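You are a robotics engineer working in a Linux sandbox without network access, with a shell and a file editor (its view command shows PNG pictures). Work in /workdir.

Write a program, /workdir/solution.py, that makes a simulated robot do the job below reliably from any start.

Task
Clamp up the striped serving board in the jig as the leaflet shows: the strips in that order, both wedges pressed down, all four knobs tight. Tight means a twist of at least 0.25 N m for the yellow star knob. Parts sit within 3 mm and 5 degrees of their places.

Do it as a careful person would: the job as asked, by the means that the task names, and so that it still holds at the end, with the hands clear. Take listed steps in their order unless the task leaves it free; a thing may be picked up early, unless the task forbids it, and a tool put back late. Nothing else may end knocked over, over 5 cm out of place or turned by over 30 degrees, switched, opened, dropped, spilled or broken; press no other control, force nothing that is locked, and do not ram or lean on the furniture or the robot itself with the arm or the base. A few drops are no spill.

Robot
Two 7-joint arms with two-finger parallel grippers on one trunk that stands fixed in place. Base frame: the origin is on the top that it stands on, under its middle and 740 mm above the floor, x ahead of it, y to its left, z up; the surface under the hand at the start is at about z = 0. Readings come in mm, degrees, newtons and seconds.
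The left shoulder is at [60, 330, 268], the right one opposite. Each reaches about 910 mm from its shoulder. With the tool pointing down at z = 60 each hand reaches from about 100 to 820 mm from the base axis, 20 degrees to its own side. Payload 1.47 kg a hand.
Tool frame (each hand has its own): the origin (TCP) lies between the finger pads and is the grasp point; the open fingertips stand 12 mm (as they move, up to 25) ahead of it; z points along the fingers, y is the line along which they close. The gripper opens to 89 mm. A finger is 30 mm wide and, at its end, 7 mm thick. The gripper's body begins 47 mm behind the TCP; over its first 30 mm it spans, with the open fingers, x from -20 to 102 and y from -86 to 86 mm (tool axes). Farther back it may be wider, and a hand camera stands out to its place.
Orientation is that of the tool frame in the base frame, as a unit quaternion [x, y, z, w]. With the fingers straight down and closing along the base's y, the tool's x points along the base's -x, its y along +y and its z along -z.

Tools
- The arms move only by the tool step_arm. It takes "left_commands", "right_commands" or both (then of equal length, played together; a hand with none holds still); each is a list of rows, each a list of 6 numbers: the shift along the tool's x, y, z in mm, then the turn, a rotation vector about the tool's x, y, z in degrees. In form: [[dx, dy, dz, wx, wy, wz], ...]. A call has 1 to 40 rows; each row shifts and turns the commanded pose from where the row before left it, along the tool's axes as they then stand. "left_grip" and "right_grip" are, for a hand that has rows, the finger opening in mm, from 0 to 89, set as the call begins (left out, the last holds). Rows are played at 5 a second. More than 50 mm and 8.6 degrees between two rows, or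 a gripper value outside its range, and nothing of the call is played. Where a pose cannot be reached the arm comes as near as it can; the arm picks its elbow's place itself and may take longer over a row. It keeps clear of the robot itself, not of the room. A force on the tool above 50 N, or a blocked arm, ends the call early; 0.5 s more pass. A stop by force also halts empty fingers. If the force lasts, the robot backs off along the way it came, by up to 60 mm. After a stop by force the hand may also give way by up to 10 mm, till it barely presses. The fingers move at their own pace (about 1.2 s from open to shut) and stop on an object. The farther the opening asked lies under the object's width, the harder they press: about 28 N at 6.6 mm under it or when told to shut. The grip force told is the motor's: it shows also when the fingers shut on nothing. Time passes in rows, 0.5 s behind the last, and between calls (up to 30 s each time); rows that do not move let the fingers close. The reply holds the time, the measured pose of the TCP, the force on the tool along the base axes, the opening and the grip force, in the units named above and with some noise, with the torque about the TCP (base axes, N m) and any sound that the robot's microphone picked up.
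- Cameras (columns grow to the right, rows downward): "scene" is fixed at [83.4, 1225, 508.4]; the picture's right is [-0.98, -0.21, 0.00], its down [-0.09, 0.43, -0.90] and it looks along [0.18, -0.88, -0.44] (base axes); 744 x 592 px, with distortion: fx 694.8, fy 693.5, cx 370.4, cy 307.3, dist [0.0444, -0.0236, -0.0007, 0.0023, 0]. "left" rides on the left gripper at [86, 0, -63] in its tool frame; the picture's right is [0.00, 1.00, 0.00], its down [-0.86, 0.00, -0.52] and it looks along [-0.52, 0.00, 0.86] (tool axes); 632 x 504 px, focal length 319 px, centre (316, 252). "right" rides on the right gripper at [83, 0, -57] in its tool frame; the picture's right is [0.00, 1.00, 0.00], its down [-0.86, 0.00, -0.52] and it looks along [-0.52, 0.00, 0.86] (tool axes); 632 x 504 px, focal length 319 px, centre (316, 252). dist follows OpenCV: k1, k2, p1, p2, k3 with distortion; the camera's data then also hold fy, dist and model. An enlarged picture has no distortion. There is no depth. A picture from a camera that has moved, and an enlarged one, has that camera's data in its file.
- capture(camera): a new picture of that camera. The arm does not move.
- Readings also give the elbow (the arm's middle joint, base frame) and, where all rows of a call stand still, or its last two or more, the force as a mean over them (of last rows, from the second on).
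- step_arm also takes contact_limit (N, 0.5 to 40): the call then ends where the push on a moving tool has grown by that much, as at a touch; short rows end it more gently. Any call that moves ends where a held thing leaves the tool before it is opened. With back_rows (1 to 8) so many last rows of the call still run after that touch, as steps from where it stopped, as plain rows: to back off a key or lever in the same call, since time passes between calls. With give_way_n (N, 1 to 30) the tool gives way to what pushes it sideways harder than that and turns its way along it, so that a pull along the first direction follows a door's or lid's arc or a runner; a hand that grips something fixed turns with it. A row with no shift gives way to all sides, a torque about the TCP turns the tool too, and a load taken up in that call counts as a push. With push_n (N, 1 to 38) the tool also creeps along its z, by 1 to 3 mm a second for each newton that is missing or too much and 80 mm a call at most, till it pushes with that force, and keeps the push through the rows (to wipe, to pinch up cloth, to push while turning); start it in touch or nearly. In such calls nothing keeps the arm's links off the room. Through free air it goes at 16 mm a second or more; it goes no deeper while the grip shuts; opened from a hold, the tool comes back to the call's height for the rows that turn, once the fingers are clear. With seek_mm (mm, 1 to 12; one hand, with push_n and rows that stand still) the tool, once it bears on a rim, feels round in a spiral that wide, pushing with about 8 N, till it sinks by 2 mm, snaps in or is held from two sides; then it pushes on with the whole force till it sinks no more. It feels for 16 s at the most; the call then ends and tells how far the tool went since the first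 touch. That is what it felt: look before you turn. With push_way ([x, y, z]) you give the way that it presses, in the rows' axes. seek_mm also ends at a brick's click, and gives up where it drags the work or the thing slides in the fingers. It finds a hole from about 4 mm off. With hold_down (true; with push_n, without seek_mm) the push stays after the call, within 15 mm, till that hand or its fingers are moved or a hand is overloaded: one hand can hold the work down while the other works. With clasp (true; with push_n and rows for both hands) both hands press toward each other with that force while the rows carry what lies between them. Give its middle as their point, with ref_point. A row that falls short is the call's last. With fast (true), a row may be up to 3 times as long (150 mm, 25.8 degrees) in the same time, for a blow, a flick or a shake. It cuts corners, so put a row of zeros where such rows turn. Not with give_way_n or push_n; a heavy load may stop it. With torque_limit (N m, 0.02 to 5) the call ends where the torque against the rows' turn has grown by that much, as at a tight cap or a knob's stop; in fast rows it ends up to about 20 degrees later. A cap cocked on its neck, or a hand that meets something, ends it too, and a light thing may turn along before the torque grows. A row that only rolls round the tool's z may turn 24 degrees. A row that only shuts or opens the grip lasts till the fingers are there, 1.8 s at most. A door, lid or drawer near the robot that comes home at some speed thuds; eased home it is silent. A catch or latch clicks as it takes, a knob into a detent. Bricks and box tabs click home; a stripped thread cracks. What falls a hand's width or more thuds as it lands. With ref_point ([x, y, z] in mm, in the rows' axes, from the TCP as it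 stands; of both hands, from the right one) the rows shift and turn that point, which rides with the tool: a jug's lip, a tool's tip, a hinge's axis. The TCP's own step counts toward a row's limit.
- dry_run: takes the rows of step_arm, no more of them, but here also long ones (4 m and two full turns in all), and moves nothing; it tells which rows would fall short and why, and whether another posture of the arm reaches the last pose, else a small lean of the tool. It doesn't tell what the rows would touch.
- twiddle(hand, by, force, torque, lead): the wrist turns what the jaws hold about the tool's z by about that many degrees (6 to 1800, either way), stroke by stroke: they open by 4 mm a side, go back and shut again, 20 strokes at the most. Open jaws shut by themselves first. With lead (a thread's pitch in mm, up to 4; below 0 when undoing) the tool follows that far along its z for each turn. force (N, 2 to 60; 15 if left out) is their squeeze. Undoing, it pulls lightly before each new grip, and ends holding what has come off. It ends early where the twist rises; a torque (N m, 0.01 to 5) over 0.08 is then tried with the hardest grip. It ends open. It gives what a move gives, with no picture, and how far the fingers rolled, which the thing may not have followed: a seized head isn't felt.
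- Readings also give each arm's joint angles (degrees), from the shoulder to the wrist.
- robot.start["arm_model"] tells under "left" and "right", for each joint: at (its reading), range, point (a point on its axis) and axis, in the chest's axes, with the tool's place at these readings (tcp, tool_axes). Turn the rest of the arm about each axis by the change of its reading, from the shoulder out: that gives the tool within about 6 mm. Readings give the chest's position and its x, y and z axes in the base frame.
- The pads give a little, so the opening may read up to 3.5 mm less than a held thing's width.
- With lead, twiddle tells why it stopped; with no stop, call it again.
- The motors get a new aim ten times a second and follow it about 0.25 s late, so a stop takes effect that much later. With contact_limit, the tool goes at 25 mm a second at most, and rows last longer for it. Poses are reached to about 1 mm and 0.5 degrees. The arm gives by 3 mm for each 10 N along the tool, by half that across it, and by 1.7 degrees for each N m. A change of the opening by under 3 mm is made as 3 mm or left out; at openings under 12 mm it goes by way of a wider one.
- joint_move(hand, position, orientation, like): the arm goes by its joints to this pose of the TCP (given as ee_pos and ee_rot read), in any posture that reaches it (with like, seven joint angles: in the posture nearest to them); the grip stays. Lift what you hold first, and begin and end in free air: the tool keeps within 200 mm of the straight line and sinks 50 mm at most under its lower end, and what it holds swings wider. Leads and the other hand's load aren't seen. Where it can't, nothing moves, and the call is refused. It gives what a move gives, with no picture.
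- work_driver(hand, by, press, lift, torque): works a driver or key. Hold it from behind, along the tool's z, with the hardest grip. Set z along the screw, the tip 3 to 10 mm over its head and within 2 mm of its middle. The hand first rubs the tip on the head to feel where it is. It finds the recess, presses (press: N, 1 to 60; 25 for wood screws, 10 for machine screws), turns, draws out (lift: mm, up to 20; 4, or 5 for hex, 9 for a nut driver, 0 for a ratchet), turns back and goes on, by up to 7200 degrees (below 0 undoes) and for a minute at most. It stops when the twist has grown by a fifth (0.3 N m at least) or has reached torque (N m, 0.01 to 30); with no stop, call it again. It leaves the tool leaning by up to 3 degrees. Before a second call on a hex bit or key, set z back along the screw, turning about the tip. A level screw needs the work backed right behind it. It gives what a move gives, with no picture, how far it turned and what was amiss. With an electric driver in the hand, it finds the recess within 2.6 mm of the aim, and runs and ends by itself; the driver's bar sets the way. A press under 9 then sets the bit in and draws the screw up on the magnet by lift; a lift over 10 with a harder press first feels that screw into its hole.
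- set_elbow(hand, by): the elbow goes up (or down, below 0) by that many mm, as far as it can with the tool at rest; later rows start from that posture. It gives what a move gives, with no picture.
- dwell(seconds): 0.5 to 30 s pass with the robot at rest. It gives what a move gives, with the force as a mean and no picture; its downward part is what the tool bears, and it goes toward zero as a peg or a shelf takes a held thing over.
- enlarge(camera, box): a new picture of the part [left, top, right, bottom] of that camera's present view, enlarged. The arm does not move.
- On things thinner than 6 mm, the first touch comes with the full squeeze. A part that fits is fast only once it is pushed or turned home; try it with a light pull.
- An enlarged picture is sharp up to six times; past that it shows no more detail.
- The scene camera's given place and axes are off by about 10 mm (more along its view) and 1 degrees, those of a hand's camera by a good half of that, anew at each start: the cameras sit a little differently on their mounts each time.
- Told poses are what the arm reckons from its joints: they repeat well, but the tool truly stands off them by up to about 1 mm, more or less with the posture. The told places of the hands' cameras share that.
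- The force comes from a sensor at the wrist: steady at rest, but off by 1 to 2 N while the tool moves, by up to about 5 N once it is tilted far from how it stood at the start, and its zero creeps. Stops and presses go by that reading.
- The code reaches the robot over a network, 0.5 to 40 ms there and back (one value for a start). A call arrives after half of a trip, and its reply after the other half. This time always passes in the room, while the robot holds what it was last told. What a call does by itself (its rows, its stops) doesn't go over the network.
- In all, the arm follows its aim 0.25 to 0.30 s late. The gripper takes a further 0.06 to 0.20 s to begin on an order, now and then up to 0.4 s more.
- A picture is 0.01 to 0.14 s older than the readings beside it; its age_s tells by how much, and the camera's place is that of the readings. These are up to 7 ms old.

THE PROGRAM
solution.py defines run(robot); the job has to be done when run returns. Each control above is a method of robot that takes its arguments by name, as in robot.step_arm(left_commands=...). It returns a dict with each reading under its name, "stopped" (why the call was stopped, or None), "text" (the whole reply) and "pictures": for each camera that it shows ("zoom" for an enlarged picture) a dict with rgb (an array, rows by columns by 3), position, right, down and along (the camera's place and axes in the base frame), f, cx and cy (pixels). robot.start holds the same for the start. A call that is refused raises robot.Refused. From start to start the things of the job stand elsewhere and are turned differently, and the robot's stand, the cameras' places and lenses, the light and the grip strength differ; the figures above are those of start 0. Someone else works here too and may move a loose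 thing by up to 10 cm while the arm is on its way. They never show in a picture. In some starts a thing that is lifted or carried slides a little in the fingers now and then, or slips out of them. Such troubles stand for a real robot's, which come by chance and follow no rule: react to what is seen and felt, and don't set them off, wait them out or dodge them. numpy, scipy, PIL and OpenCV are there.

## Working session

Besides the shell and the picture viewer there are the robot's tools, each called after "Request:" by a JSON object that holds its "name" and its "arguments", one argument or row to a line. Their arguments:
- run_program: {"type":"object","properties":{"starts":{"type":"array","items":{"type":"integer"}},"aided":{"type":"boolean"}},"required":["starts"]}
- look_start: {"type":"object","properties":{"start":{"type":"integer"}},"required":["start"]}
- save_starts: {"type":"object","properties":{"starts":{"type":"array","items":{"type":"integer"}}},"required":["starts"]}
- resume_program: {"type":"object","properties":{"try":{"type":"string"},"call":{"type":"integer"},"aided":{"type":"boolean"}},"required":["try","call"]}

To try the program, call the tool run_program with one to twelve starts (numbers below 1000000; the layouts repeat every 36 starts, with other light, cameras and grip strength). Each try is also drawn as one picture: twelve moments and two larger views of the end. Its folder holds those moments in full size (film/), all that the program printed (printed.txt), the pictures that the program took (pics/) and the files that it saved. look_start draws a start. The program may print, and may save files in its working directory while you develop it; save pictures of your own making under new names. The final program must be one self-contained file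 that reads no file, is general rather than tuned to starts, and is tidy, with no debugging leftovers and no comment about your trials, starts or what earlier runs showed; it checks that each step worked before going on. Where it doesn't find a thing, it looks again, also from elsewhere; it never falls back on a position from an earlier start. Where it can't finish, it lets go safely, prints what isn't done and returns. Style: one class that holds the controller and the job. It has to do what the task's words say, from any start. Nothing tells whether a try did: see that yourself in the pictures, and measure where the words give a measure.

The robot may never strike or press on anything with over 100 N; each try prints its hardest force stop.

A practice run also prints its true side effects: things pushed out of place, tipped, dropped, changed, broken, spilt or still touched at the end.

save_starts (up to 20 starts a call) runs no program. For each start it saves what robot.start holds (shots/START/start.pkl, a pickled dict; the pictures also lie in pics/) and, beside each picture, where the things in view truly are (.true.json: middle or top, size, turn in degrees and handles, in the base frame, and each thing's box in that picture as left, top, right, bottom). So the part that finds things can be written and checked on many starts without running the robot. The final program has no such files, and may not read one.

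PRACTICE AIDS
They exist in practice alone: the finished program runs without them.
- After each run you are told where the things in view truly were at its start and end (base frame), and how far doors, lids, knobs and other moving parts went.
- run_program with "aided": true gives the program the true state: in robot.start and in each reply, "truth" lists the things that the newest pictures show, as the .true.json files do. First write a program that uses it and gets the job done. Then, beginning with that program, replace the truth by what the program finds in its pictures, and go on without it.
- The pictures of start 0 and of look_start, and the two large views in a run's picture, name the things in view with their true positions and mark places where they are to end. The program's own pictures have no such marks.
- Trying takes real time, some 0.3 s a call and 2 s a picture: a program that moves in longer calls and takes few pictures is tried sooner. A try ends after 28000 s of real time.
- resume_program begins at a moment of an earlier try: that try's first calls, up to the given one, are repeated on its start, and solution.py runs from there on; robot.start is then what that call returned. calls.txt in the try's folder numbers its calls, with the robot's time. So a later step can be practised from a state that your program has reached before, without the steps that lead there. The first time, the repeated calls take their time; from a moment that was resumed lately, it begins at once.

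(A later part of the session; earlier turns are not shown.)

```bash
cd /workdir && cat src/a_geometry.py src/b_robot.py src/c_things.py
```

```text
"""Clamp up a striped serving board in its jig with two arms and their hand cameras.

Lengths are in mm, angles in degrees; a pose is a 4 x 4 matrix.
"""
from itertools import product
from types import SimpleNamespace as Record

import cv2
import numpy as np
from scipy.optimize import least_squares
from scipy.spatial import ConvexHull
from scipy.spatial.transform import Rotation

HANDS = ("left", "right")
inv = np.linalg.inv
norm = np.linalg.norm


# ---------------------------------------------------------------- poses and boxes

def pose(rot, pos):
    rot = np.asarray(rot, float)
    out = np.zeros(rot.shape[:-2] + (4, 4))
    out[..., :3, :3], out[..., :3, 3], out[..., 3, 3] = rot, pos, 1
    return out


def shift(x=0.0, y=0.0, z=0.0):
    return pose(np.eye(3), (x, y, z))


def turn(x=0.0, y=0.0, z=0.0):
    return pose(Rotation.from_rotvec((x, y, z), degrees=True).as_matrix(), 0)


def twist(six):
    """The pose for a shift and a rotation vector."""
    return shift(*six[:3]) @ turn(*six[3:])


def untwist(frame):
    return np.r_[frame[:3, 3], Rotation.from_matrix(frame[:3, :3]).as_rotvec(degrees=True)]


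def moved(frame, points):
    return np.asarray(points, float) @ frame[:3, :3].T + frame[:3, 3]


def raised(frames, height):
    return shift(z=height) @ frames


def withdrawn(tools, distance):
    """Tool poses moved along their pads, as nearly upward as that can be."""
    across = tools[..., :3, 1]
    way = (0, 0, 1) - across * across[..., 2:]
    out = tools.copy()
    out[..., :3, 3] += distance * way / np.maximum(norm(way, axis=-1, keepdims=True), 1e-6)
    return out


def apart(frame, other):
    """The distance and the angle between two poses."""
    change = untwist(inv(frame) @ other)
    return norm(change[:3]), norm(change[3:])


def downward(yaw=0.0, tilt=0.0):
    """Fingers down, the camera's side toward yaw; a tilt swings the fingers to that side."""
    return turn(z=yaw) @ turn(x=180) @ turn(y=tilt)


def block(x, y, z):
    """A box from its three ranges: the pose of its middle and its half sizes."""
    ranges = np.array([x, y, z], float)
    return shift(*ranges.mean(1)), np.ptp(ranges, axis=1) / 2


def post(x, y, radius, z):
    """An upright cylinder as four boxes that make an octagon."""
    middle, half = block((-radius, radius), (-0.42 * radius, 0.42 * radius), z)
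    return [(shift(x, y) @ turn(z=a) @ middle, half) for a in (0, 45, 90, 135)]


def carried(frame, boxes):
    return [(frame @ middle, half) for middle, half in boxes]


def grown(boxes, margin):
    return [(middle, half + margin) for middle, half in boxes]


def cube(half):
    return block(*[(-half, half)] * 3)


def corners(box):
    return moved(box[0], np.array(list(product((-1, 1), repeat=3))) * box[1])


def clearance(frames, body, obstacles):
    """For each frame, how far the body's boxes stay from the obstacles (separating axes)."""
    frames = np.reshape(frames, (-1, 4, 4))
    least = np.full(len(frames), 50.0)
    if not (len(frames) and obstacles):
        return least
    here, a = frames[:, None] @ np.array([b[0] for b in body]), np.array([b[1] for b in body])
    there, b = inv(np.array([o[0] for o in obstacles])), np.array([o[1] for o in obstacles])
    offset = (here[..., 3] @ there[:, :3].reshape(-1, 4).T).reshape(len(frames), len(a), -1, 3)
    near = np.maximum(abs(offset) - b, 0) ** 2 @ np.ones(3) < (norm(a, axis=1)[:, None] + 50) ** 2
    n, i, k = np.nonzero(near)
    rot, offset = there[k, :3, :3] @ here[n, i, :3, :3], offset[n, i, k]
    own, other = rot.transpose(0, 2, 1), np.broadcast_to(np.eye(3), rot.shape)
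    crossed = np.cross(own[:, :, None], other[:, None]).reshape(-1, 9, 3)
    axes = np.concatenate([own, other, crossed], 1)
    gap = (abs(axes @ offset[..., None]) - abs(axes @ rot) @ a[i, :, None]
           - abs(axes) @ b[k, :, None])[..., 0]
    length = norm(axes, axis=2)
    gap = np.where(length > 0.05, gap / np.maximum(length, 0.05), -np.inf)
    np.minimum.at(least, n, gap.max(1, initial=-np.inf))
    return least


# ---------------------------------------------------------------- the robot

SELF_MARGIN = 20  # the room that the robot keeps between a hand and its other parts


def other_hand(hand):
    return HANDS[hand == HANDS[0]]


def fingertip(opening):
    """How far the fingertips stand ahead of the TCP; the fingers swing on 55 mm links."""
    return np.sqrt(55 ** 2 - (opening / 2 - 9) ** 2) - 30


def hand_boxes(opening):
    """Finger plates, their ribs and hinges, then knuckles, body, camera and wrist."""
    tip, pad, knuckle = fingertip(opening), opening / 2, 54 + 0.36 * opening
    fingers = [block((-wide, wide), (side * pad, side * (pad + thick)), (tip - far, tip - near))
               for wide, thick, near, far in ((15, 7.2, 0, 40), (10, 13.3, 8, 40), (15, 22, 40, 60))
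               for side in (-1, 1)]
    return fingers + [block((-15, 15), (-knuckle, knuckle), (-72, -35)),
                      block((-35, 35), (-53, 53), (-150, -47)),
                      block((-60, 75), (-20, 20), (-135, -80)),
                      block((66, 108), (-20, 20), (-95, -50)),
                      block((-42, 42), (-42, 42), (-290, -150))]


def stand_boxes(shoulders, margin):
    """The mast between the arms, and their columns with a margin."""
    boxes = post(0, 0, 47, (0, 50)) + [block((-120, 50), (-26, 26), (50, 118))]
    boxes += carried(shift(z=100) @ turn(y=-18), [block((-22, 22), (-22, 22), (0, 900))])
    for x, y, z in shoulders:
        boxes += post(x, y, 64, (0, 12)) + post(x + 4, y, 45 + margin, (12, z + 50))
        boxes += post(x + 18, y, 44 + margin, (20, 100))
    return boxes


def forward(arm, joints):
    """Tool poses, joint points and joint axes for many postures."""
    angles = np.radians(np.atleast_2d(joints) - arm.at)[..., None, None]
    skew = np.cross(np.eye(3), arm.axis[:, None])
    rot = np.eye(3) + np.sin(angles) * skew + (1 - np.cos(angles)) * (skew @ skew)
    links = pose(rot, arm.point - (rot @ arm.point[..., None])[..., 0])
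    for k in range(1, 7):
        links[:, k] = links[:, k - 1] @ links[:, k]
    rot = links[..., :3, :3]
    return (links[:, 6] @ arm.tool, (rot @ arm.point[..., None])[..., 0] + links[..., :3, 3],
            (rot @ arm.axis[..., None])[..., 0])


def tool_error(arm, joints, zeros):
    """How the tool stands off its told pose when the joints' zeros are off by these angles."""
    told, true = forward(arm, [joints, joints + zeros])[0]
    return inv(told) @ true


def link_spots(arm, joints):
    """Poses along the upper arm, the forearm and the wrist, for many postures."""
    points = forward(arm, joints)[1]
    spots = [points[:, a] + share * (points[:, b] - points[:, a])
             for a, b, shares in ((1, 2, (0.35, 0.7, 1)), (3, 4, (0, 0.25, 0.5, 0.75, 1)),
                                  (5, 6, (1,))) for share in shares]
    return pose(np.tile(np.eye(3), (len(points), len(spots), 1, 1)), np.stack(spots, 1))


def arm_boxes(arm, joints, margin):
    """An arm's links and its shoulder, which bulges to one side, with a margin."""
    x, y, z = arm.point[0]
    bulge = -65 * np.sign(y) * forward(arm, joints)[2][0, 1]
    return ([(spot, cube(48 + margin)[1]) for spot in link_spots(arm, joints)[0]]
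            + [box for dx, dy, _ in (0 * bulge, bulge)
               for box in post(x + dx, y + dy, 55 + margin, (z - 60 - margin, z + 160))])


def natural_posture(arm, goals):
    """A first guess with the elbow up, the arm facing the wrist and the hand turned as asked."""
    wrist = goals[:, :3, 3] - 247 * goals[:, :3, 2] - arm.point[0]
    joints = np.tile([0.0, -10, 0, 120, 0, 60, 0], (len(goals), 1))
    joints[:, 0] = np.degrees(np.arctan2(wrist[:, 1], wrist[:, 0])) * arm.axis[0, 2]
    tool, _, axes = forward(arm, joints)
    rest = tool[:, :3, :3].transpose(0, 2, 1) @ goals[:, :3, :3]
    roll = np.arctan2(rest[:, 1, 0] - rest[:, 0, 1], rest[:, 0, 0] + rest[:, 1, 1])
    joints[:, 6] = np.degrees(roll) * np.sign((axes[:, 6] * tool[:, :3, 2]).sum(1))
    return joints


def inverse(arm, goals, seeds=None):
    """Postures for many tool poses, and what each costs (infinite if out of reach)."""
    goals = np.reshape(goals, (-1, 4, 4))
    joints = natural_posture(arm, goals) if seeds is None else np.zeros((len(goals), 7)) + seeds
    low, high = arm.range[:, 0] + 4, arm.range[:, 1] - 4
    for step in range(45):
        joints = np.clip(joints, low, high)
        tool, points, axes = forward(arm, joints)
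        swing = Rotation.from_matrix(goals[:, :3, :3] @ tool[:, :3, :3].transpose(0, 2, 1))
        miss = np.c_[goals[:, :3, 3] - tool[:, :3, 3], 200 * swing.as_rotvec()]
        jac = np.concatenate([np.cross(axes, tool[:, None, :3, 3] - points), 200 * axes], 2)
        jac *= np.where((joints == low) | (joints == high), 0.1, 1)[..., None]
        cramped = np.maximum(joints - high + 25, 0) + np.minimum(joints - low - 25, 0)
        wish = -np.radians(0.4 * cramped + joints * [0, 0, 0.25, 0, 0.05, 0, 0]) * (step < 36)
        rest = miss - np.einsum("njk,nj->nk", jac, wish)
        pull = np.linalg.solve(jac.transpose(0, 2, 1) @ jac + 40 * np.eye(6), rest[..., None])
        change = np.degrees(wish + (jac @ pull)[..., 0])
        joints = joints + change / np.maximum(abs(change).max(1, keepdims=True) / 20, 1)
    stretch = norm(points[:, 4] - points[:, 0], axis=1)
    cost = (((cramped / 25) ** 2).sum(1) + (joints[:, 2] / 90) ** 2 + (joints[:, 4] / 150) ** 2
            + np.maximum(1 - abs(joints[:, 5]) / 20, 0) + np.maximum(stretch - 600, 0) / 30
            + np.maximum(abs(joints[:, [3, 6]]) - (172, 165), 0).sum(1) / 3)
    good = (norm(miss, axis=1) < 1) & (stretch < 642) & (points[:, 3, 2] > 200)
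    return np.clip(joints, low, high), np.where(good, cost, np.inf)


# ---------------------------------------------------------------- the jig and the parts

# The jig's frame lies on the table under its middle, with y toward the fixed fence.
FLOOR, FENCE, BOARD, STUD_TOP, PITCH = 28.0, 93.0, 53.0, 79.0, 1.25
SCREWS = np.array([(x, y, 50.5) for x in (-135, 0, 135) for y in (-108, 108)])
STUDS = [(x, y) for x in (-96, 96) for y in (-108, 108)]
GUIDES = (-50, 50)
JIG = ([block((-150, 150), (-123, 123), (0, FLOOR))]
       + [block((-150, 150), (s * FENCE, s * 123), (FLOOR, 50.5)) for s in (-1, 1)]
       + [block((s * 128, s * 140), (-FENCE, FENCE), (FLOOR, 38)) for s in (-1, 1)]
       + [block((x - 18, x + 18), (-FENCE, -79), (FLOOR, 58)) for x in GUIDES]
       + [block((x - 4, x + 4), (y - 4, y + 4), (50, STUD_TOP)) for x, y in STUDS])
TABLE = block((-1200, 1200), (-1200, 1200), (-500, 0))
# The hands keep off what lies past the table's ends, as seen from the jig, and past its far edge.
BEYOND = ([block((150, 1200), (s * 720, s * 1200), (0, 320)) for s in (-1, 1)]
          + [block((820, 1200), (-1200, 1200), (0, 900))])


def ring(radii, angles, z):
    angles = np.radians(angles)
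    return np.c_[radii * np.cos(angles), radii * np.sin(angles), np.full(len(angles), z)]


def knob_solids():
    """The hub and five lobes, one of them along y."""
    spread = np.arange(-36, 37, 12)
    radii = 18.2 + 1.6 * np.cos(np.radians(5 * spread))
    solids = [np.vstack([ring(10.5, np.arange(0, 360, 30), z) for z in (-11, -3)])]
    for lobe in range(90, 450, 72):
        levels = [ring(radii * share, lobe + spread, z)
                  for share, z in ((1, -3), (1, 9), (0.9, 11))]
        solids.append(np.vstack(levels + [(0, 0, -3), (0, 0, 11)]))
    return solids


def stack_planes(solids):
    """The planes of several convex solids, repeated to one length."""
    longest = max(map(len, solids))
    return np.array([np.resize(planes, (longest, 4)) for planes in solids])


def edge_samples(solids):
    """Points along the solids' edges with the edge's way and the normals of its two faces."""
    hulls, rows = [ConvexHull(solid) for solid in solids], []
    for hull in hulls:
        for face, (corner, neighbours) in enumerate(zip(hull.simplices, hull.neighbors)):
            for k, other in enumerate(neighbours):
                first, second = hull.equations[[face, other], :3]
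                if other < face or first @ second > 0.999:
                    continue
                start, end = hull.points[np.delete(corner, k)]
                length = norm(end - start)
                count = max(1, round(length / (6 if length > 100 else 3)))
                rows += [(start + (end - start) * (i + 0.5) / count, (end - start) / length,
                          first, second) for i in range(count)]
    planes = stack_planes([np.unique(hull.equations.round(4), axis=0) for hull in hulls])
    rows = np.array(rows)
    outside = rows[:, 0] + 0.3 * (rows[:, 2] + rows[:, 3])
    buried = (np.einsum("skj,nj->nsk", planes[..., :3], outside) + planes[..., 3] < 0).all(2).any(1)
    return rows[~buried], planes


def grasps(sections, holds, boxes):
    """Tool poses round each section (its frame closes along y), with widths and costs.

    A hold tells how far the pads stand aside, how far their tips pass the middle, and its cost.
    """
    rows, ways = [], list(product(range(0, 360, 15), holds, (0, 180)))
    for section, width, cost in sections:
        frames = np.array([section @ turn(y=angle) @ downward(camera)
                           @ shift(aside, 0, depth - fingertip(width))
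                           for angle, (aside, depth, _), camera in ways])
        free = clearance(frames, hand_boxes(width + 8), boxes) > 1
        rows += [(frame, width, cost + hold[2])
                 for frame, (_, hold, _), good in zip(frames, ways, free) if good]
    return Record(**{name: np.array([row[k] for row in rows])
                     for k, name in enumerate(("frame", "width", "cost"))})


def part_kind(name, colour, count, boxes, rests, twins, sections, solids=None, holds=None,
              landings=None):
    """Rests are the ways it can lie, the usual one first, and landings the ways to let it go.

    Twins are the turns that leave it the same.
    """
    solids = solids or [corners(box) for box in boxes]
    holds = holds or [(0, depth, (6 - depth) / 8) for depth in (6, 2, -2, -6)]
    points = np.vstack(solids)
    edges, planes = edge_samples(solids)
    rests, landings = ([raised(way, -moved(way, points)[:, 2].min()) for way in ways]
                       for ways in (rests, landings or rests))
    return Record(name=name, colour=colour, count=count, boxes=boxes, points=points, edges=edges,
                  planes=planes, twins=twins, grasps=grasps(sections, holds, boxes), rests=rests,
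                  landings=landings, size=np.ptp(points, axis=0), long=np.ptp(points[:, 0]) > 200)


def bar_kind(name, colour, count, length, width, height):
    box = shift(), np.array([length, width, height]) / 2
    sections = [(shift(x) @ turn(x=roll), across, abs(x) / 90)
                for x in (0, -45, 45, -80, 80) for roll, across in ((0, width), (90, height))]
    return part_kind(name, colour, count, [box], [shift(), turn(x=90)],
                     [shift(), turn(z=180), turn(x=180), turn(y=180)], sections)


CHERRY = bar_kind("cherry strip", "cherry", 2, 250, 24, 25)
NARROW = bar_kind("narrow maple strip", "maple", 2, 250, 14, 25)
WALNUT = bar_kind("walnut strip", "walnut", 2, 250, 18, 25)
WIDE = bar_kind("wide maple strip", "maple", 1, 250, 28, 25)
OAK = bar_kind("oak bar", "oak", 2, 248, 28, 18)
PRESSURE_BAR = part_kind(
    "pressure bar", "green", 1,
    [block((-125, 125), (-10, 10), (-12, 12)), block((-22.5, 22.5), (-7, 7), (12, 32))],
    [shift(), turn(x=90)], [shift(), turn(z=180)],
    [(shift(z=23), 14, 0)] + [(shift(x) @ turn(x=roll), across, 1) for x in (-60, 60)
                              for roll, across in ((0, 20), (90, 24))])
WEDGE = part_kind(
    "wedge", "red", 2,
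    [block((-12, 12), (-11.5, 11.5), (0, 30)), block((-12, 12), (-7.3, 11.5), (-30, 0))],
    [turn(x=82), turn(x=-90), turn(x=180), turn(y=90), turn(y=-90), shift()], [shift()],
    [(shift(0, 3, z) @ turn(z=90), 24, cost) for z, cost in ((14, 0), (20, 0.3), (0, 0.3))]
    + [(shift(0, 3, 0) @ turn(x=90), 60, 1)],
    [np.array([(x, y, z) for x in (-12, 12)
               for y, z in ((11.5, 30), (11.5, -30), (-3.1, -30), (-11.5, 30))])])
KNOB = part_kind(
    "knob", "yellow", 4, post(0, 0, 18, (-3, 11)) + post(0, 0, 10.5, (-11, -3)),
    [turn(x=a) for a in (0, 90, -90, 180, 50, -50)], [turn(z=a) for a in range(0, 360, 72)],
    [(shift(z=3) @ turn(z=a + skew), 35.5 + skew / 18, skew / 5)
     for a in range(0, 360, 72) for skew in (0, 18)], knob_solids(),
    [(aside, depth, abs(aside) / 3 + (9 - depth) / 3) for aside in (0, -9, 9) for depth in (9, 5, 2)],
    [turn(x=a) for a in (0, 15, -15, 105, -105, 180)])
STAND = part_kind("wedge stand", "oak", 1, [block((-50, 50), (-22, 22), (-15, 15))],
                  [shift()], [shift(), turn(z=180)], [])
PARTS = (CHERRY, NARROW, WALNUT, WIDE, OAK, PRESSURE_BAR, WEDGE, KNOB)
KINDS = PARTS + (STAND,)
STRIPS = (CHERRY, NARROW, WALNUT, WIDE, WALNUT, NARROW, CHERRY)


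def lies_as(kind, frame, rest):
    """Whether a part lies on the table in this rest."""
    return any((abs((frame @ twin - rest)[2]) < (0.1, 0.1, 0.1, 4)).all() for twin in kind.twins)
```

```bash
cd /workdir && cat src/d_views.py src/e_parts.py
```

```text
# ---------------------------------------------------------------- pictures

# Shades of each material: log red/green, log blue/green and log brightness, against the table's.
PALETTE = {
    "cherry": [(0.45, -0.34, 0.5), (0.46, -0.37, -0.3), (0.30, -0.14, 0.7)],
    "walnut": [(0.35, -0.19, 0.0), (0.34, -0.20, -0.7), (0.24, -0.09, 0.2)],
    "maple": [(0.02, -0.13, 1.05), (0.06, -0.16, 0.5), (0.07, -0.18, 0.0), (-0.07, -0.08, 1.15)],
    "oak": [(0.16, -0.27, 0.8), (0.19, -0.34, -0.1), (0.11, -0.14, 0.9)],
    "green": [(-0.31, -0.27, 0.6), (-0.27, -0.31, -0.2), (-0.24, -0.12, 0.7)],
    "red": [(0.76, -0.14, 0.1), (0.79, -0.17, -0.7), (0.58, -0.07, 0.3)],
    "yellow": [(0.18, -0.90, 0.7), (0.2, -0.85, 0.0), (0.08, -0.58, 0.9)],
    "ground": [(0, 0, -0.8), (0, 0, -0.2), (0, 0, 0.3), (-0.05, 0.01, 0.8), (-0.06, 0.05, 1.2),
               (0.04, -0.06, -0.2), (-0.23, 0.24, 0.4), (-0.2, 0.22, -0.4)]}
FAMILIES = (("cherry", "walnut"), ("maple", "oak"), ("green",), ("red",), ("yellow",))


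def make_view(picture, tool, mount, opening):
    """A hand camera's picture with its place, and how like each material its pixels look."""
    rgb = np.asarray(picture["rgb"], np.uint8)
    logs = np.log(cv2.GaussianBlur(rgb.astype(np.float32), (0, 0), 0.8) + 8)
    shade = np.dstack([logs[..., ::2] - logs[..., 1:2], logs[..., 1]])
    upper = shade[:2 * len(shade) // 3:4, ::4].reshape(-1, 3)
    grey = upper[(abs(upper - (0.06, -0.08, 4.35)) < (0.2, 0.2, 0.9)).all(1)]
    if len(grey):
        grey = grey[grey[:, 2] <= np.percentile(grey[:, 2], 70)]
    table = np.median(grey, axis=0) if len(grey) else np.float32((0.06, -0.08, 4.35))
    shade -= table
    red, blue, level = (np.ascontiguousarray(plane) for plane in shade.transpose(2, 0, 1))
    squares = {colour: np.min([(red - r) ** 2 + (blue - b) ** 2 + ((level - l) / 7) ** 2
                             for r, b, l in shades], 0) for colour, shades in PALETTE.items()}
    odds = {colour: 1 / (square + 0.002) ** 3 for colour, square in squares.items()}
    odds["maple"] += odds["ground"] * 9 * (logs[..., 1] > np.log(250))
    total = sum(odds.values()) / 255
    like = {family: sum(odds[colour] for colour in family) for family in FAMILIES}
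    like = {key: (value / total).astype(np.uint8) for key, value in {**like, **odds}.items()}
    return Record(rgb=rgb, like=like, blue=blue - red, table=np.exp(table[2]) - 8, tool=tool,
                  opening=opening, camera=tool @ mount, focal=picture["f"],
                  centre=np.array([picture["cx"], picture["cy"]]) - 0.5)


def project(view, points):
    local = moved(inv(view.camera), points)
    return local[..., :2] / np.maximum(local[..., 2:], 1) * view.focal + view.centre


def onto(view, pixels, z):
    """Where the pixels' rays meet the level z."""
    flat = (np.asarray(pixels, float) - view.centre) / view.focal
    rays = flat @ view.camera[:3, :2].T + view.camera[:3, 2]
    eye = view.camera[:3, 3]
    return eye + rays * (z - eye[2]) / np.minimum(rays[..., 2:], -0.01)


def sample(image, pixels):
    """The image at a table of pixel positions."""
    return cv2.remap(image, np.float32(pixels), None, cv2.INTER_LINEAR).astype(np.float32)


def within(view, pixels, margin=2):
    return ((pixels > margin) & (pixels < np.array(view.blue.shape[::-1]) - 1 - margin)).all(-1)


def grid(xs, ys, z):
    return np.stack(np.broadcast_arrays(xs[None, :], ys[:, None], z), -1)


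def box_planes(boxes):
    normals = np.array([np.vstack([frame[:3, :3].T, -frame[:3, :3].T]) for frame, _ in boxes])
    middles = np.array([frame[:3, 3] for frame, _ in boxes])
    halves = np.array([np.tile(half, 2) for _, half in boxes])
    return np.dstack([normals, -np.einsum("bkj,bj->bk", normals, middles) - halves])


def hidden(eye, points, planes):
    """Which points have one of the convex solids between them and the eye."""
    start = planes[..., :3] @ eye + planes[..., 3]
    end = np.einsum("skj,nj->nsk", planes[..., :3], points) + planes[..., 3]
    share = start / np.where(abs(start - end) < 1e-9, 1e-9, start - end)
    enter = np.where(end < start, share, 0).max(2)
    leave = np.where(end >= start, share, 1).min(2)
    return (np.maximum(enter, 0) < np.minimum(leave, 1)).any(1)


def own_hand(view):
    """The fingers and knuckles, a little enlarged, that stand in a hand camera's view."""
    return grown(carried(view.tool, hand_boxes(view.opening)[:7]), 2)


def paint_over(image, view, boxes, value):
    """Fills the image with a value wherever the view shows one of the boxes."""
    for box in grown(boxes, 2):
        if (moved(inv(view.camera), corners(box))[:, 2] > 10).all():
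            cv2.fillConvexPoly(image, cv2.convexHull(np.int32(project(view, corners(box)).round())),
                               value)


def best_match(chart, xs, ys, reach, shape, yaws=(0, 180)):
    """How well and where a shape best matches a chart; it gives its inside and its surround."""
    cell = xs[1] - xs[0]
    steps = np.arange(-reach, reach + 1, cell)
    matches = []
    for yaw in np.arange(*yaws, 100 * cell / reach):
        x, y, _ = moved(turn(z=-yaw), grid(steps, steps, 0.0)).transpose(2, 0, 1)
        inside, surround = shape(x, abs(y))
        weights = np.float32(inside / inside.sum() - surround / surround.sum())
        _, score, _, (column, row) = cv2.minMaxLoc(cv2.matchTemplate(chart, weights, cv2.TM_CCORR))
        matches.append((score, shift(xs[column] + reach, ys[row] + reach) @ turn(z=yaw)))
    return max(matches, key=lambda match: match[0])


# ---------------------------------------------------------------- seeing the jig

def outline_jig(views, middle, reach, cell):
    """The jig's frame, to about a cell, from where its blue fences and rails lie."""
    def fences(x, y):
        inside = (abs(x) < 150) & (y < 123) & ((y > FENCE) | (abs(abs(x) - 133.5) < 6.5))
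        return inside, ~inside

    xs, ys = (np.arange(m - r, m + r, cell) for m, r in zip(middle, reach))
    votes = seen = 0
    for view in views:
        pixels = project(view, grid(xs, ys, 46.0))
        votes = votes + sample(np.float32(view.blue > 0.3), pixels)
        seen = seen + within(view, pixels)
    score, frame = best_match(np.float32(votes / np.maximum(seen, 1)), xs, ys, 200, fences)
    return frame if score > 0.35 else None


def guides_side(views, jig):
    """Positive if the wedge guides show on the side where the frame has them."""
    spots = np.array([[(x + dx, side * -y, 56) for x in GUIDES for dx in (-15.5, 15.5)
                       for y in (82, 85, 88)] for side in (1, -1)])
    blue = sum(sample(np.clip(view.blue, 0, 0.4), project(view, moved(jig, spots)))
               for view in views)
    return blue[0].mean() - blue[1].mean()


def find_screws(view, jig, slack, covers=()):
    """The numbers and pixels of those of the fences' screw heads that the view shows."""
    steps = np.arange(-slack - 9, slack + 9.1, 0.5)
    radius = norm(grid(steps, steps, 0.0), axis=2)
    core = radius[2 * slack:-2 * slack, 2 * slack:-2 * slack]
    head = (core > 4).astype(np.float32)
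    planes = box_planes(own_hand(view) + list(covers))
    numbers, pixels = [], []
    for number, screw in enumerate(SCREWS):
        rim = moved(jig, screw + ring(7.0, np.arange(0, 360, 60), 0.5))
        if (not within(view, project(view, rim)).all()
                or hidden(view.camera[:3, 3], rim, planes).any()):
            continue
        patch = sample(view.blue, project(view, moved(jig, screw + grid(steps, steps, 0.0))))
        match = cv2.matchTemplate(patch, head, cv2.TM_CCOEFF_NORMED)
        _, score, _, (column, row) = cv2.minMaxLoc(match)
        if score > 0.6 and 0 < min(column, row) and max(column, row) < len(match) - 1:
            offsets = grid(steps[18:-18], steps[18:-18], 0.0)
            near = norm(offsets - offsets[row, column], axis=2) < 3
            offset = np.average(offsets[near], 0, np.maximum(match[near] - 0.8 * score, 0))
            numbers.append(number)
            pixels.append(project(view, moved(jig, screw + offset)))
    return numbers, np.reshape(pixels, (-1, 2))


def fit_screws(views, jig, slack, covers=(), arm=None):
    """The jig's frame and how many screws agree with it.

    If an arm is given, its camera's mount and its joints' zeros are put right as well.
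    """
    found = [find_screws(view, jig, slack, covers) for view in views]

    def misses(change):
        frame = jig @ shift(*change[:2]) @ turn(z=change[2])
        out = []
        for view, (numbers, pixels) in zip(views, found):
            if arm:
                view.tool = view.told @ tool_error(arm, view.joints, change[9:])
                view.camera = view.tool @ arm.mount @ twist(change[3:9])
            out.append((project(view, moved(frame, SCREWS[numbers])) - pixels).ravel())
        return np.concatenate(out + [change / doubts])

    doubts = np.repeat((30, 10, 20, 2, 0.4), (2, 1, 3, 3, 7))[:None if arm else 3]
    change = least_squares(misses, 0 * doubts, loss="soft_l1", f_scale=0.4).x
    change = least_squares(misses, change, loss="cauchy", f_scale=0.6).x
    agreed = (norm(misses(change)[:-len(change)].reshape(-1, 2), axis=1) < 1.5).sum()
    if arm:
        arm.mount, arm.zeros = arm.mount @ twist(change[3:9]), change[9:]
    return jig @ shift(*change[:2]) @ turn(z=change[2]), agreed


def find_leaflet(views, jig):
    """The middle of the foot of the white leaflet that stands behind the jig, if it shows."""
    def foot(x, y):
        return (x > 0) & (x < 20) & (y < 210), (abs(x) < 20) & (y < 240) & ((x < 0) | (y > 220))

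    xs, ys = np.arange(260, 960, 4.0), np.arange(-480, 480, 4.0) + jig[1, 3]
    points, white, seen = grid(xs, ys, 0.0), 0.3, 1
    for view in views:
        screen = np.ones(view.blue.shape, np.uint8)
        paint_over(screen, view, own_hand(view) + carried(jig, JIG), 0)
        shown = sample(screen, project(view, points))
        bright = sample(view.rgb, project(view, points)).min(2) > 1.5 * view.table
        white, seen = white + shown * bright, seen + shown
    score, frame = best_match(np.float32(white / seen), xs, ys, 248, foot, (-25, 25))
    return frame if score > 0.25 else None


def leaflet_boxes(foot, width=440):
    """The room that a leaflet takes up as it leans back from its foot."""
    return carried(foot @ shift(-6) @ turn(y=24), [block((0, 200), (-width / 2, width / 2), (0, 305))])


# ---------------------------------------------------------------- seeing the parts

# How far a part may be off its guessed pose: shifts and turns in the base's axes.
LYING, ASLANT = (15, 15, 0.3, 0.2, 0.2, 10), (15, 15, 14, 8, 8, 10)


def family(kind):
    return next(group for group in FAMILIES if kind.colour in group)


def silhouette(kind, frame, view, planes):
    """The outline's points that the view shows, their outward normals, and their share of all."""
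    eye = moved(inv(frame), view.camera[:3, 3])
    points, way, first, second = kind.edges.transpose(1, 0, 2)
    sight = eye - points
    rim = (first * sight).sum(1) * (second * sight).sum(1) < 0
    points, normals = points[rim], np.cross(way[rim], sight[rim])
    normals *= np.sign((normals * (first + second)[rim]).sum(1))[:, None]
    normals /= norm(normals, axis=1)[:, None] + 1e-9
    if len(kind.planes) > 1:
        beside = points + 0.5 * normals
        outer = ~hidden(eye, 2 * beside - eye, kind.planes)
        points, normals = points[outer], normals[outer]
    points, normals = moved(frame, points), normals @ frame[:3, :3].T
    shown = within(view, project(view, points), 5)
    sight = view.camera[:3, 3] - points
    beside = points + normals + 2 * sight / norm(sight, axis=1)[:, None]
    shown[shown] = ~hidden(view.camera[:3, 3], beside[shown], planes)
    return points[shown], normals[shown], shown.sum() / max(len(shown), 1)


def find_edges(kind, view, points, normals, reach):
    """For each outline point: how far out the picture has the edge, how clear, and mm a pixel."""
    pixel = moved(inv(view.camera), points)[:, 2:] / view.focal
    steps = np.linspace(-1, 1, 33)
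    offsets = steps * np.maximum(reach, 3 * pixel)
    stride = np.maximum(pixel, reach / 16)

    def profile(image, strides):
        along = (offsets + strides * stride)[..., None] * normals[:, None]
        return sample(image, project(view, points[:, None] + along))

    like = view.like[family(kind)]
    drop = (np.maximum(profile(like, -1), profile(like, -2.5))
            - np.minimum(profile(like, 2.5), profile(like, 4))) / 255
    inner, outer = profile(view.rgb, -0.7), profile(view.rgb, 0.7)
    change = norm(inner - outer, axis=2) / ((inner + outer).mean(2) + 120)
    strength = np.clip(drop, 0.02, 0.6) * change * np.exp(-steps ** 2 / 2)
    best = strength.argmax(1)
    weight = np.maximum(strength - 0.7 * strength.max(1, keepdims=True), 0) + 1e-12
    weight *= abs(np.arange(len(steps)) - best[:, None]) <= 4
    clear = np.clip(4 * drop[np.arange(len(best)), best] - 0.4, 0, 1)
    return np.average(offsets, 1, weight), clear, pixel[:, 0]


def fit_part(kind, frame, views, covers, reach, play=LYING):
    """Draws a part's outline onto the edges in the views; play is how far it may be off.

    Its score is high if edges pin it down every way, its agreement if none speak against it.
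    """
    planes = [box_planes(own_hand(view) + covers) for view in views]
    total, stiffness, glare = np.zeros(6), 1 / np.array(play, float) ** 2, 0.3
    for span in [s for s in (14, 9, 6, 4, 2.5) if s <= reach] + [1.5, 1.5]:
        rows = []
        for view, screen in zip(views, planes):
            points, normals, _ = silhouette(kind, frame, view, screen)
            if len(points) > 3:
                lever = np.radians(np.cross(points - frame[:3, 3], normals))
                rows.append((np.c_[normals, lever], *find_edges(kind, view, points, normals, span)))
        if not rows:
            return Record(kind=kind, frame=frame, score=0.0, agreement=0.0)
        slopes, offset, clear, pixel = (np.concatenate(column) for column in zip(*rows))
        left = offset - glare * pixel
        for width in (1, 0.4, 0.2):
            weight = clear / (1 + (left / np.maximum(width * span, 0.7 * pixel)) ** 2) / pixel ** 2
            step = np.linalg.solve(slopes.T * weight @ slopes + np.diag(stiffness),
                                   slopes.T * weight @ (offset - glare * pixel) - stiffness * total)
            glare = np.clip(np.median((offset - slopes @ step) / pixel), -0.3, 0.9)
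            left = offset - glare * pixel - slopes @ step
        total += step
        frame = pose((turn(*step[3:]) @ frame)[:3, :3], frame[:3, 3] + step[:3])
    agree = clear * np.exp(-(left / (pixel + (0.25 if len(views) == 1 else 0.7))) ** 2 / 2)
    flat = slopes[:, :2]
    shown, agreed = flat.T @ flat + np.eye(2), flat.T * agree @ flat
    score, agreement = (np.sqrt(abs(np.linalg.eigvals(inv(shown) @ found)).min() * agree.mean())
                        for found in (agreed, agreed + np.eye(2)))
    return Record(kind=kind, frame=frame, score=score, agreement=agreement)


def face_pixels(kind, frame, view, covers):
    """Pixels a little inside a part's outline."""
    points, normals, _ = silhouette(kind, frame, view, box_planes(own_hand(view) + covers))
    return project(view, points - 5 * normals)


def resemblance(kind, frame, views, covers):
    """How well a part's inside matches its kind, 0 to 1: its shade, and holes in oak bars only."""
    shades, holes = [], []
    for view in views:
        pixels = face_pixels(kind, frame, view, covers)[None]
        if pixels.size:
            shades.append(sample(view.like[kind.colour], pixels).mean() / 255)
        if kind in (OAK, WIDE) and abs(frame[2, 2]) > 0.8:
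            top = np.sign(frame[2, 2]) * kind.size[2] / 2
            for end in (-1, 1):
                spots = moved(frame, [(end * x, 0, top) for x in (108, 96, 119)])
                pixels = project(view, spots)
                if within(view, pixels).all() and not hidden(
                        view.camera[:3, 3], spots, box_planes(own_hand(view) + covers)).any():
                    hole, *wood = sample(view.rgb, pixels[None])[0].mean(1)
                    holes.append((hole < 0.75 * min(wood)) == (kind is OAK))
    return float(np.mean(holes or shades or [0]))


def sharpest_step(frame, view):
    """The sharpest change of shade along a bar's top, clear of the fingers; high if it ends early."""
    points = moved(frame, [(x, 0, 0) for x in range(-96, 97, 2)]) + (0, 0, 10)
    pixels = project(view, points)
    shown = (within(view, pixels, 5) & (abs(moved(inv(view.tool), points)[:, 0]) > 28)
             & ~hidden(view.camera[:3, 3], points, box_planes(own_hand(view))))
    shades = np.log(sample(cv2.GaussianBlur(view.rgb, (0, 0), 1), pixels[None])[0] + 20)
    shades -= 0.8 * shades.mean(1, keepdims=True)  # a shadow's edge is to count for little
    return (norm(shades[2:] - shades[:-2], axis=1) * (shown[2:] & shown[:-2])).max()


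def blobs(view, group, covers):
    """Outlines of the patches of a colour family that no cover accounts for."""
    mask = np.uint8(view.like[group] > 127)
    paint_over(mask, view, covers, 0)
    mask = cv2.morphologyEx(mask, cv2.MORPH_OPEN, np.ones((5, 5), np.uint8))
    return [line[:, 0] for line in cv2.findContours(mask, cv2.RETR_EXTERNAL, cv2.CHAIN_APPROX_NONE)[0]]


def distinct(kind, frames):
    kept = []
    for frame in frames:
        if all(abs(frame - other @ twin).max() > 0.1 for other in kept for twin in kind.twins):
            kept.append(frame)
    return kept


def guesses(kind, view, outline):
    """Frames in which a part of this kind, lying on the table, could make the outline."""
    frames = []
    for rest in kind.rests:
        size = np.ptp(moved(rest, kind.points), axis=0)
        middle, sides, yaw = cv2.minAreaRect(np.float32(onto(view, outline, size[2] / 2)[:, :2]))
        if not 0.55 * size[:2].max() < max(sides) < 2.3 * size[:2].max() or min(sides) < 8:
            continue
        for quarter in range(4):
            spare = (np.roll(sides, quarter) - size[:2]) / 2
            turned = shift(*middle) @ turn(z=yaw + 90 * quarter)
            if not kind.long:
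                frames.append(turned @ rest)
            elif (sides[0] > sides[1]) == (quarter % 2 == 0):
                ways = [(-s, s) if abs(s) > limit else (0,) for s, limit in zip(spare, (10, 14))]
                frames += [turned @ shift(x, y) @ rest for x, y in product(*ways)]
    return distinct(kind, frames)


def heap_guesses(kind, view, spot, reach, covers):
    """Frames near a spot, the likeliest first, for a part that may lie aslant or on other things."""
    like = view.like[family(kind)].copy()
    paint_over(like, view, covers, 100)
    found = []
    for rest, level in product(kind.rests, (0, 25, 52)):
        length, width, height = np.ptp(moved(rest, kind.points), axis=0) / 2
        width = min(width, 14) if kind.long else width
        span = int(np.hypot(length, width)) + 20

        def footprint(x, y):
            beyond = np.maximum(abs(x) - length, y - width)
            return beyond < 0, (beyond > 5) & (beyond < 17)

        xs, ys = (np.arange(m - reach - span, m + reach + span, 3.0) for m in spot[:2])
        chart = sample(like, project(view, grid(xs, ys, level + height))) / 255
        score, frame = best_match(chart, xs, ys, span, footprint)
        turns = (product((0, 180), (0, -10, 10) if level else (0,)) if kind.long
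                 else product(range(0, 360, 45), (0,)))
        found += [(score, raised(frame, level) @ turn(z=yaw) @ turn(y=pitch) @ rest)
                  for yaw, pitch in turns if score > 0.4]
    return distinct(kind, [frame for _, frame in sorted(found, key=lambda pair: -pair[0])])


def best_fit(choices, views, covers, play=LYING):
    """The best of several (kind, frame) guesses after fitting.

    Usual rests are a little favoured, and so are frames that neither float nor sink into things.
    """
    fits = [fit_part(kind, frame, views, covers, 14, play) for kind, frame in choices]
    for fit in fits:
        fit.rank = fit.score
        if fit.score > 0.3:
            fit.rank += (0.25 * resemblance(fit.kind, fit.frame, views, covers)
                         + 0.1 * lies_as(fit.kind, fit.frame, fit.kind.rests[0]))
        if play is ASLANT:
            fit.rank -= min(abs(clearance(fit.frame, fit.kind.boxes, covers + [TABLE])[0]), 8) / 40
    return max(fits, key=lambda fit: fit.rank, default=Record(score=0.0))
```

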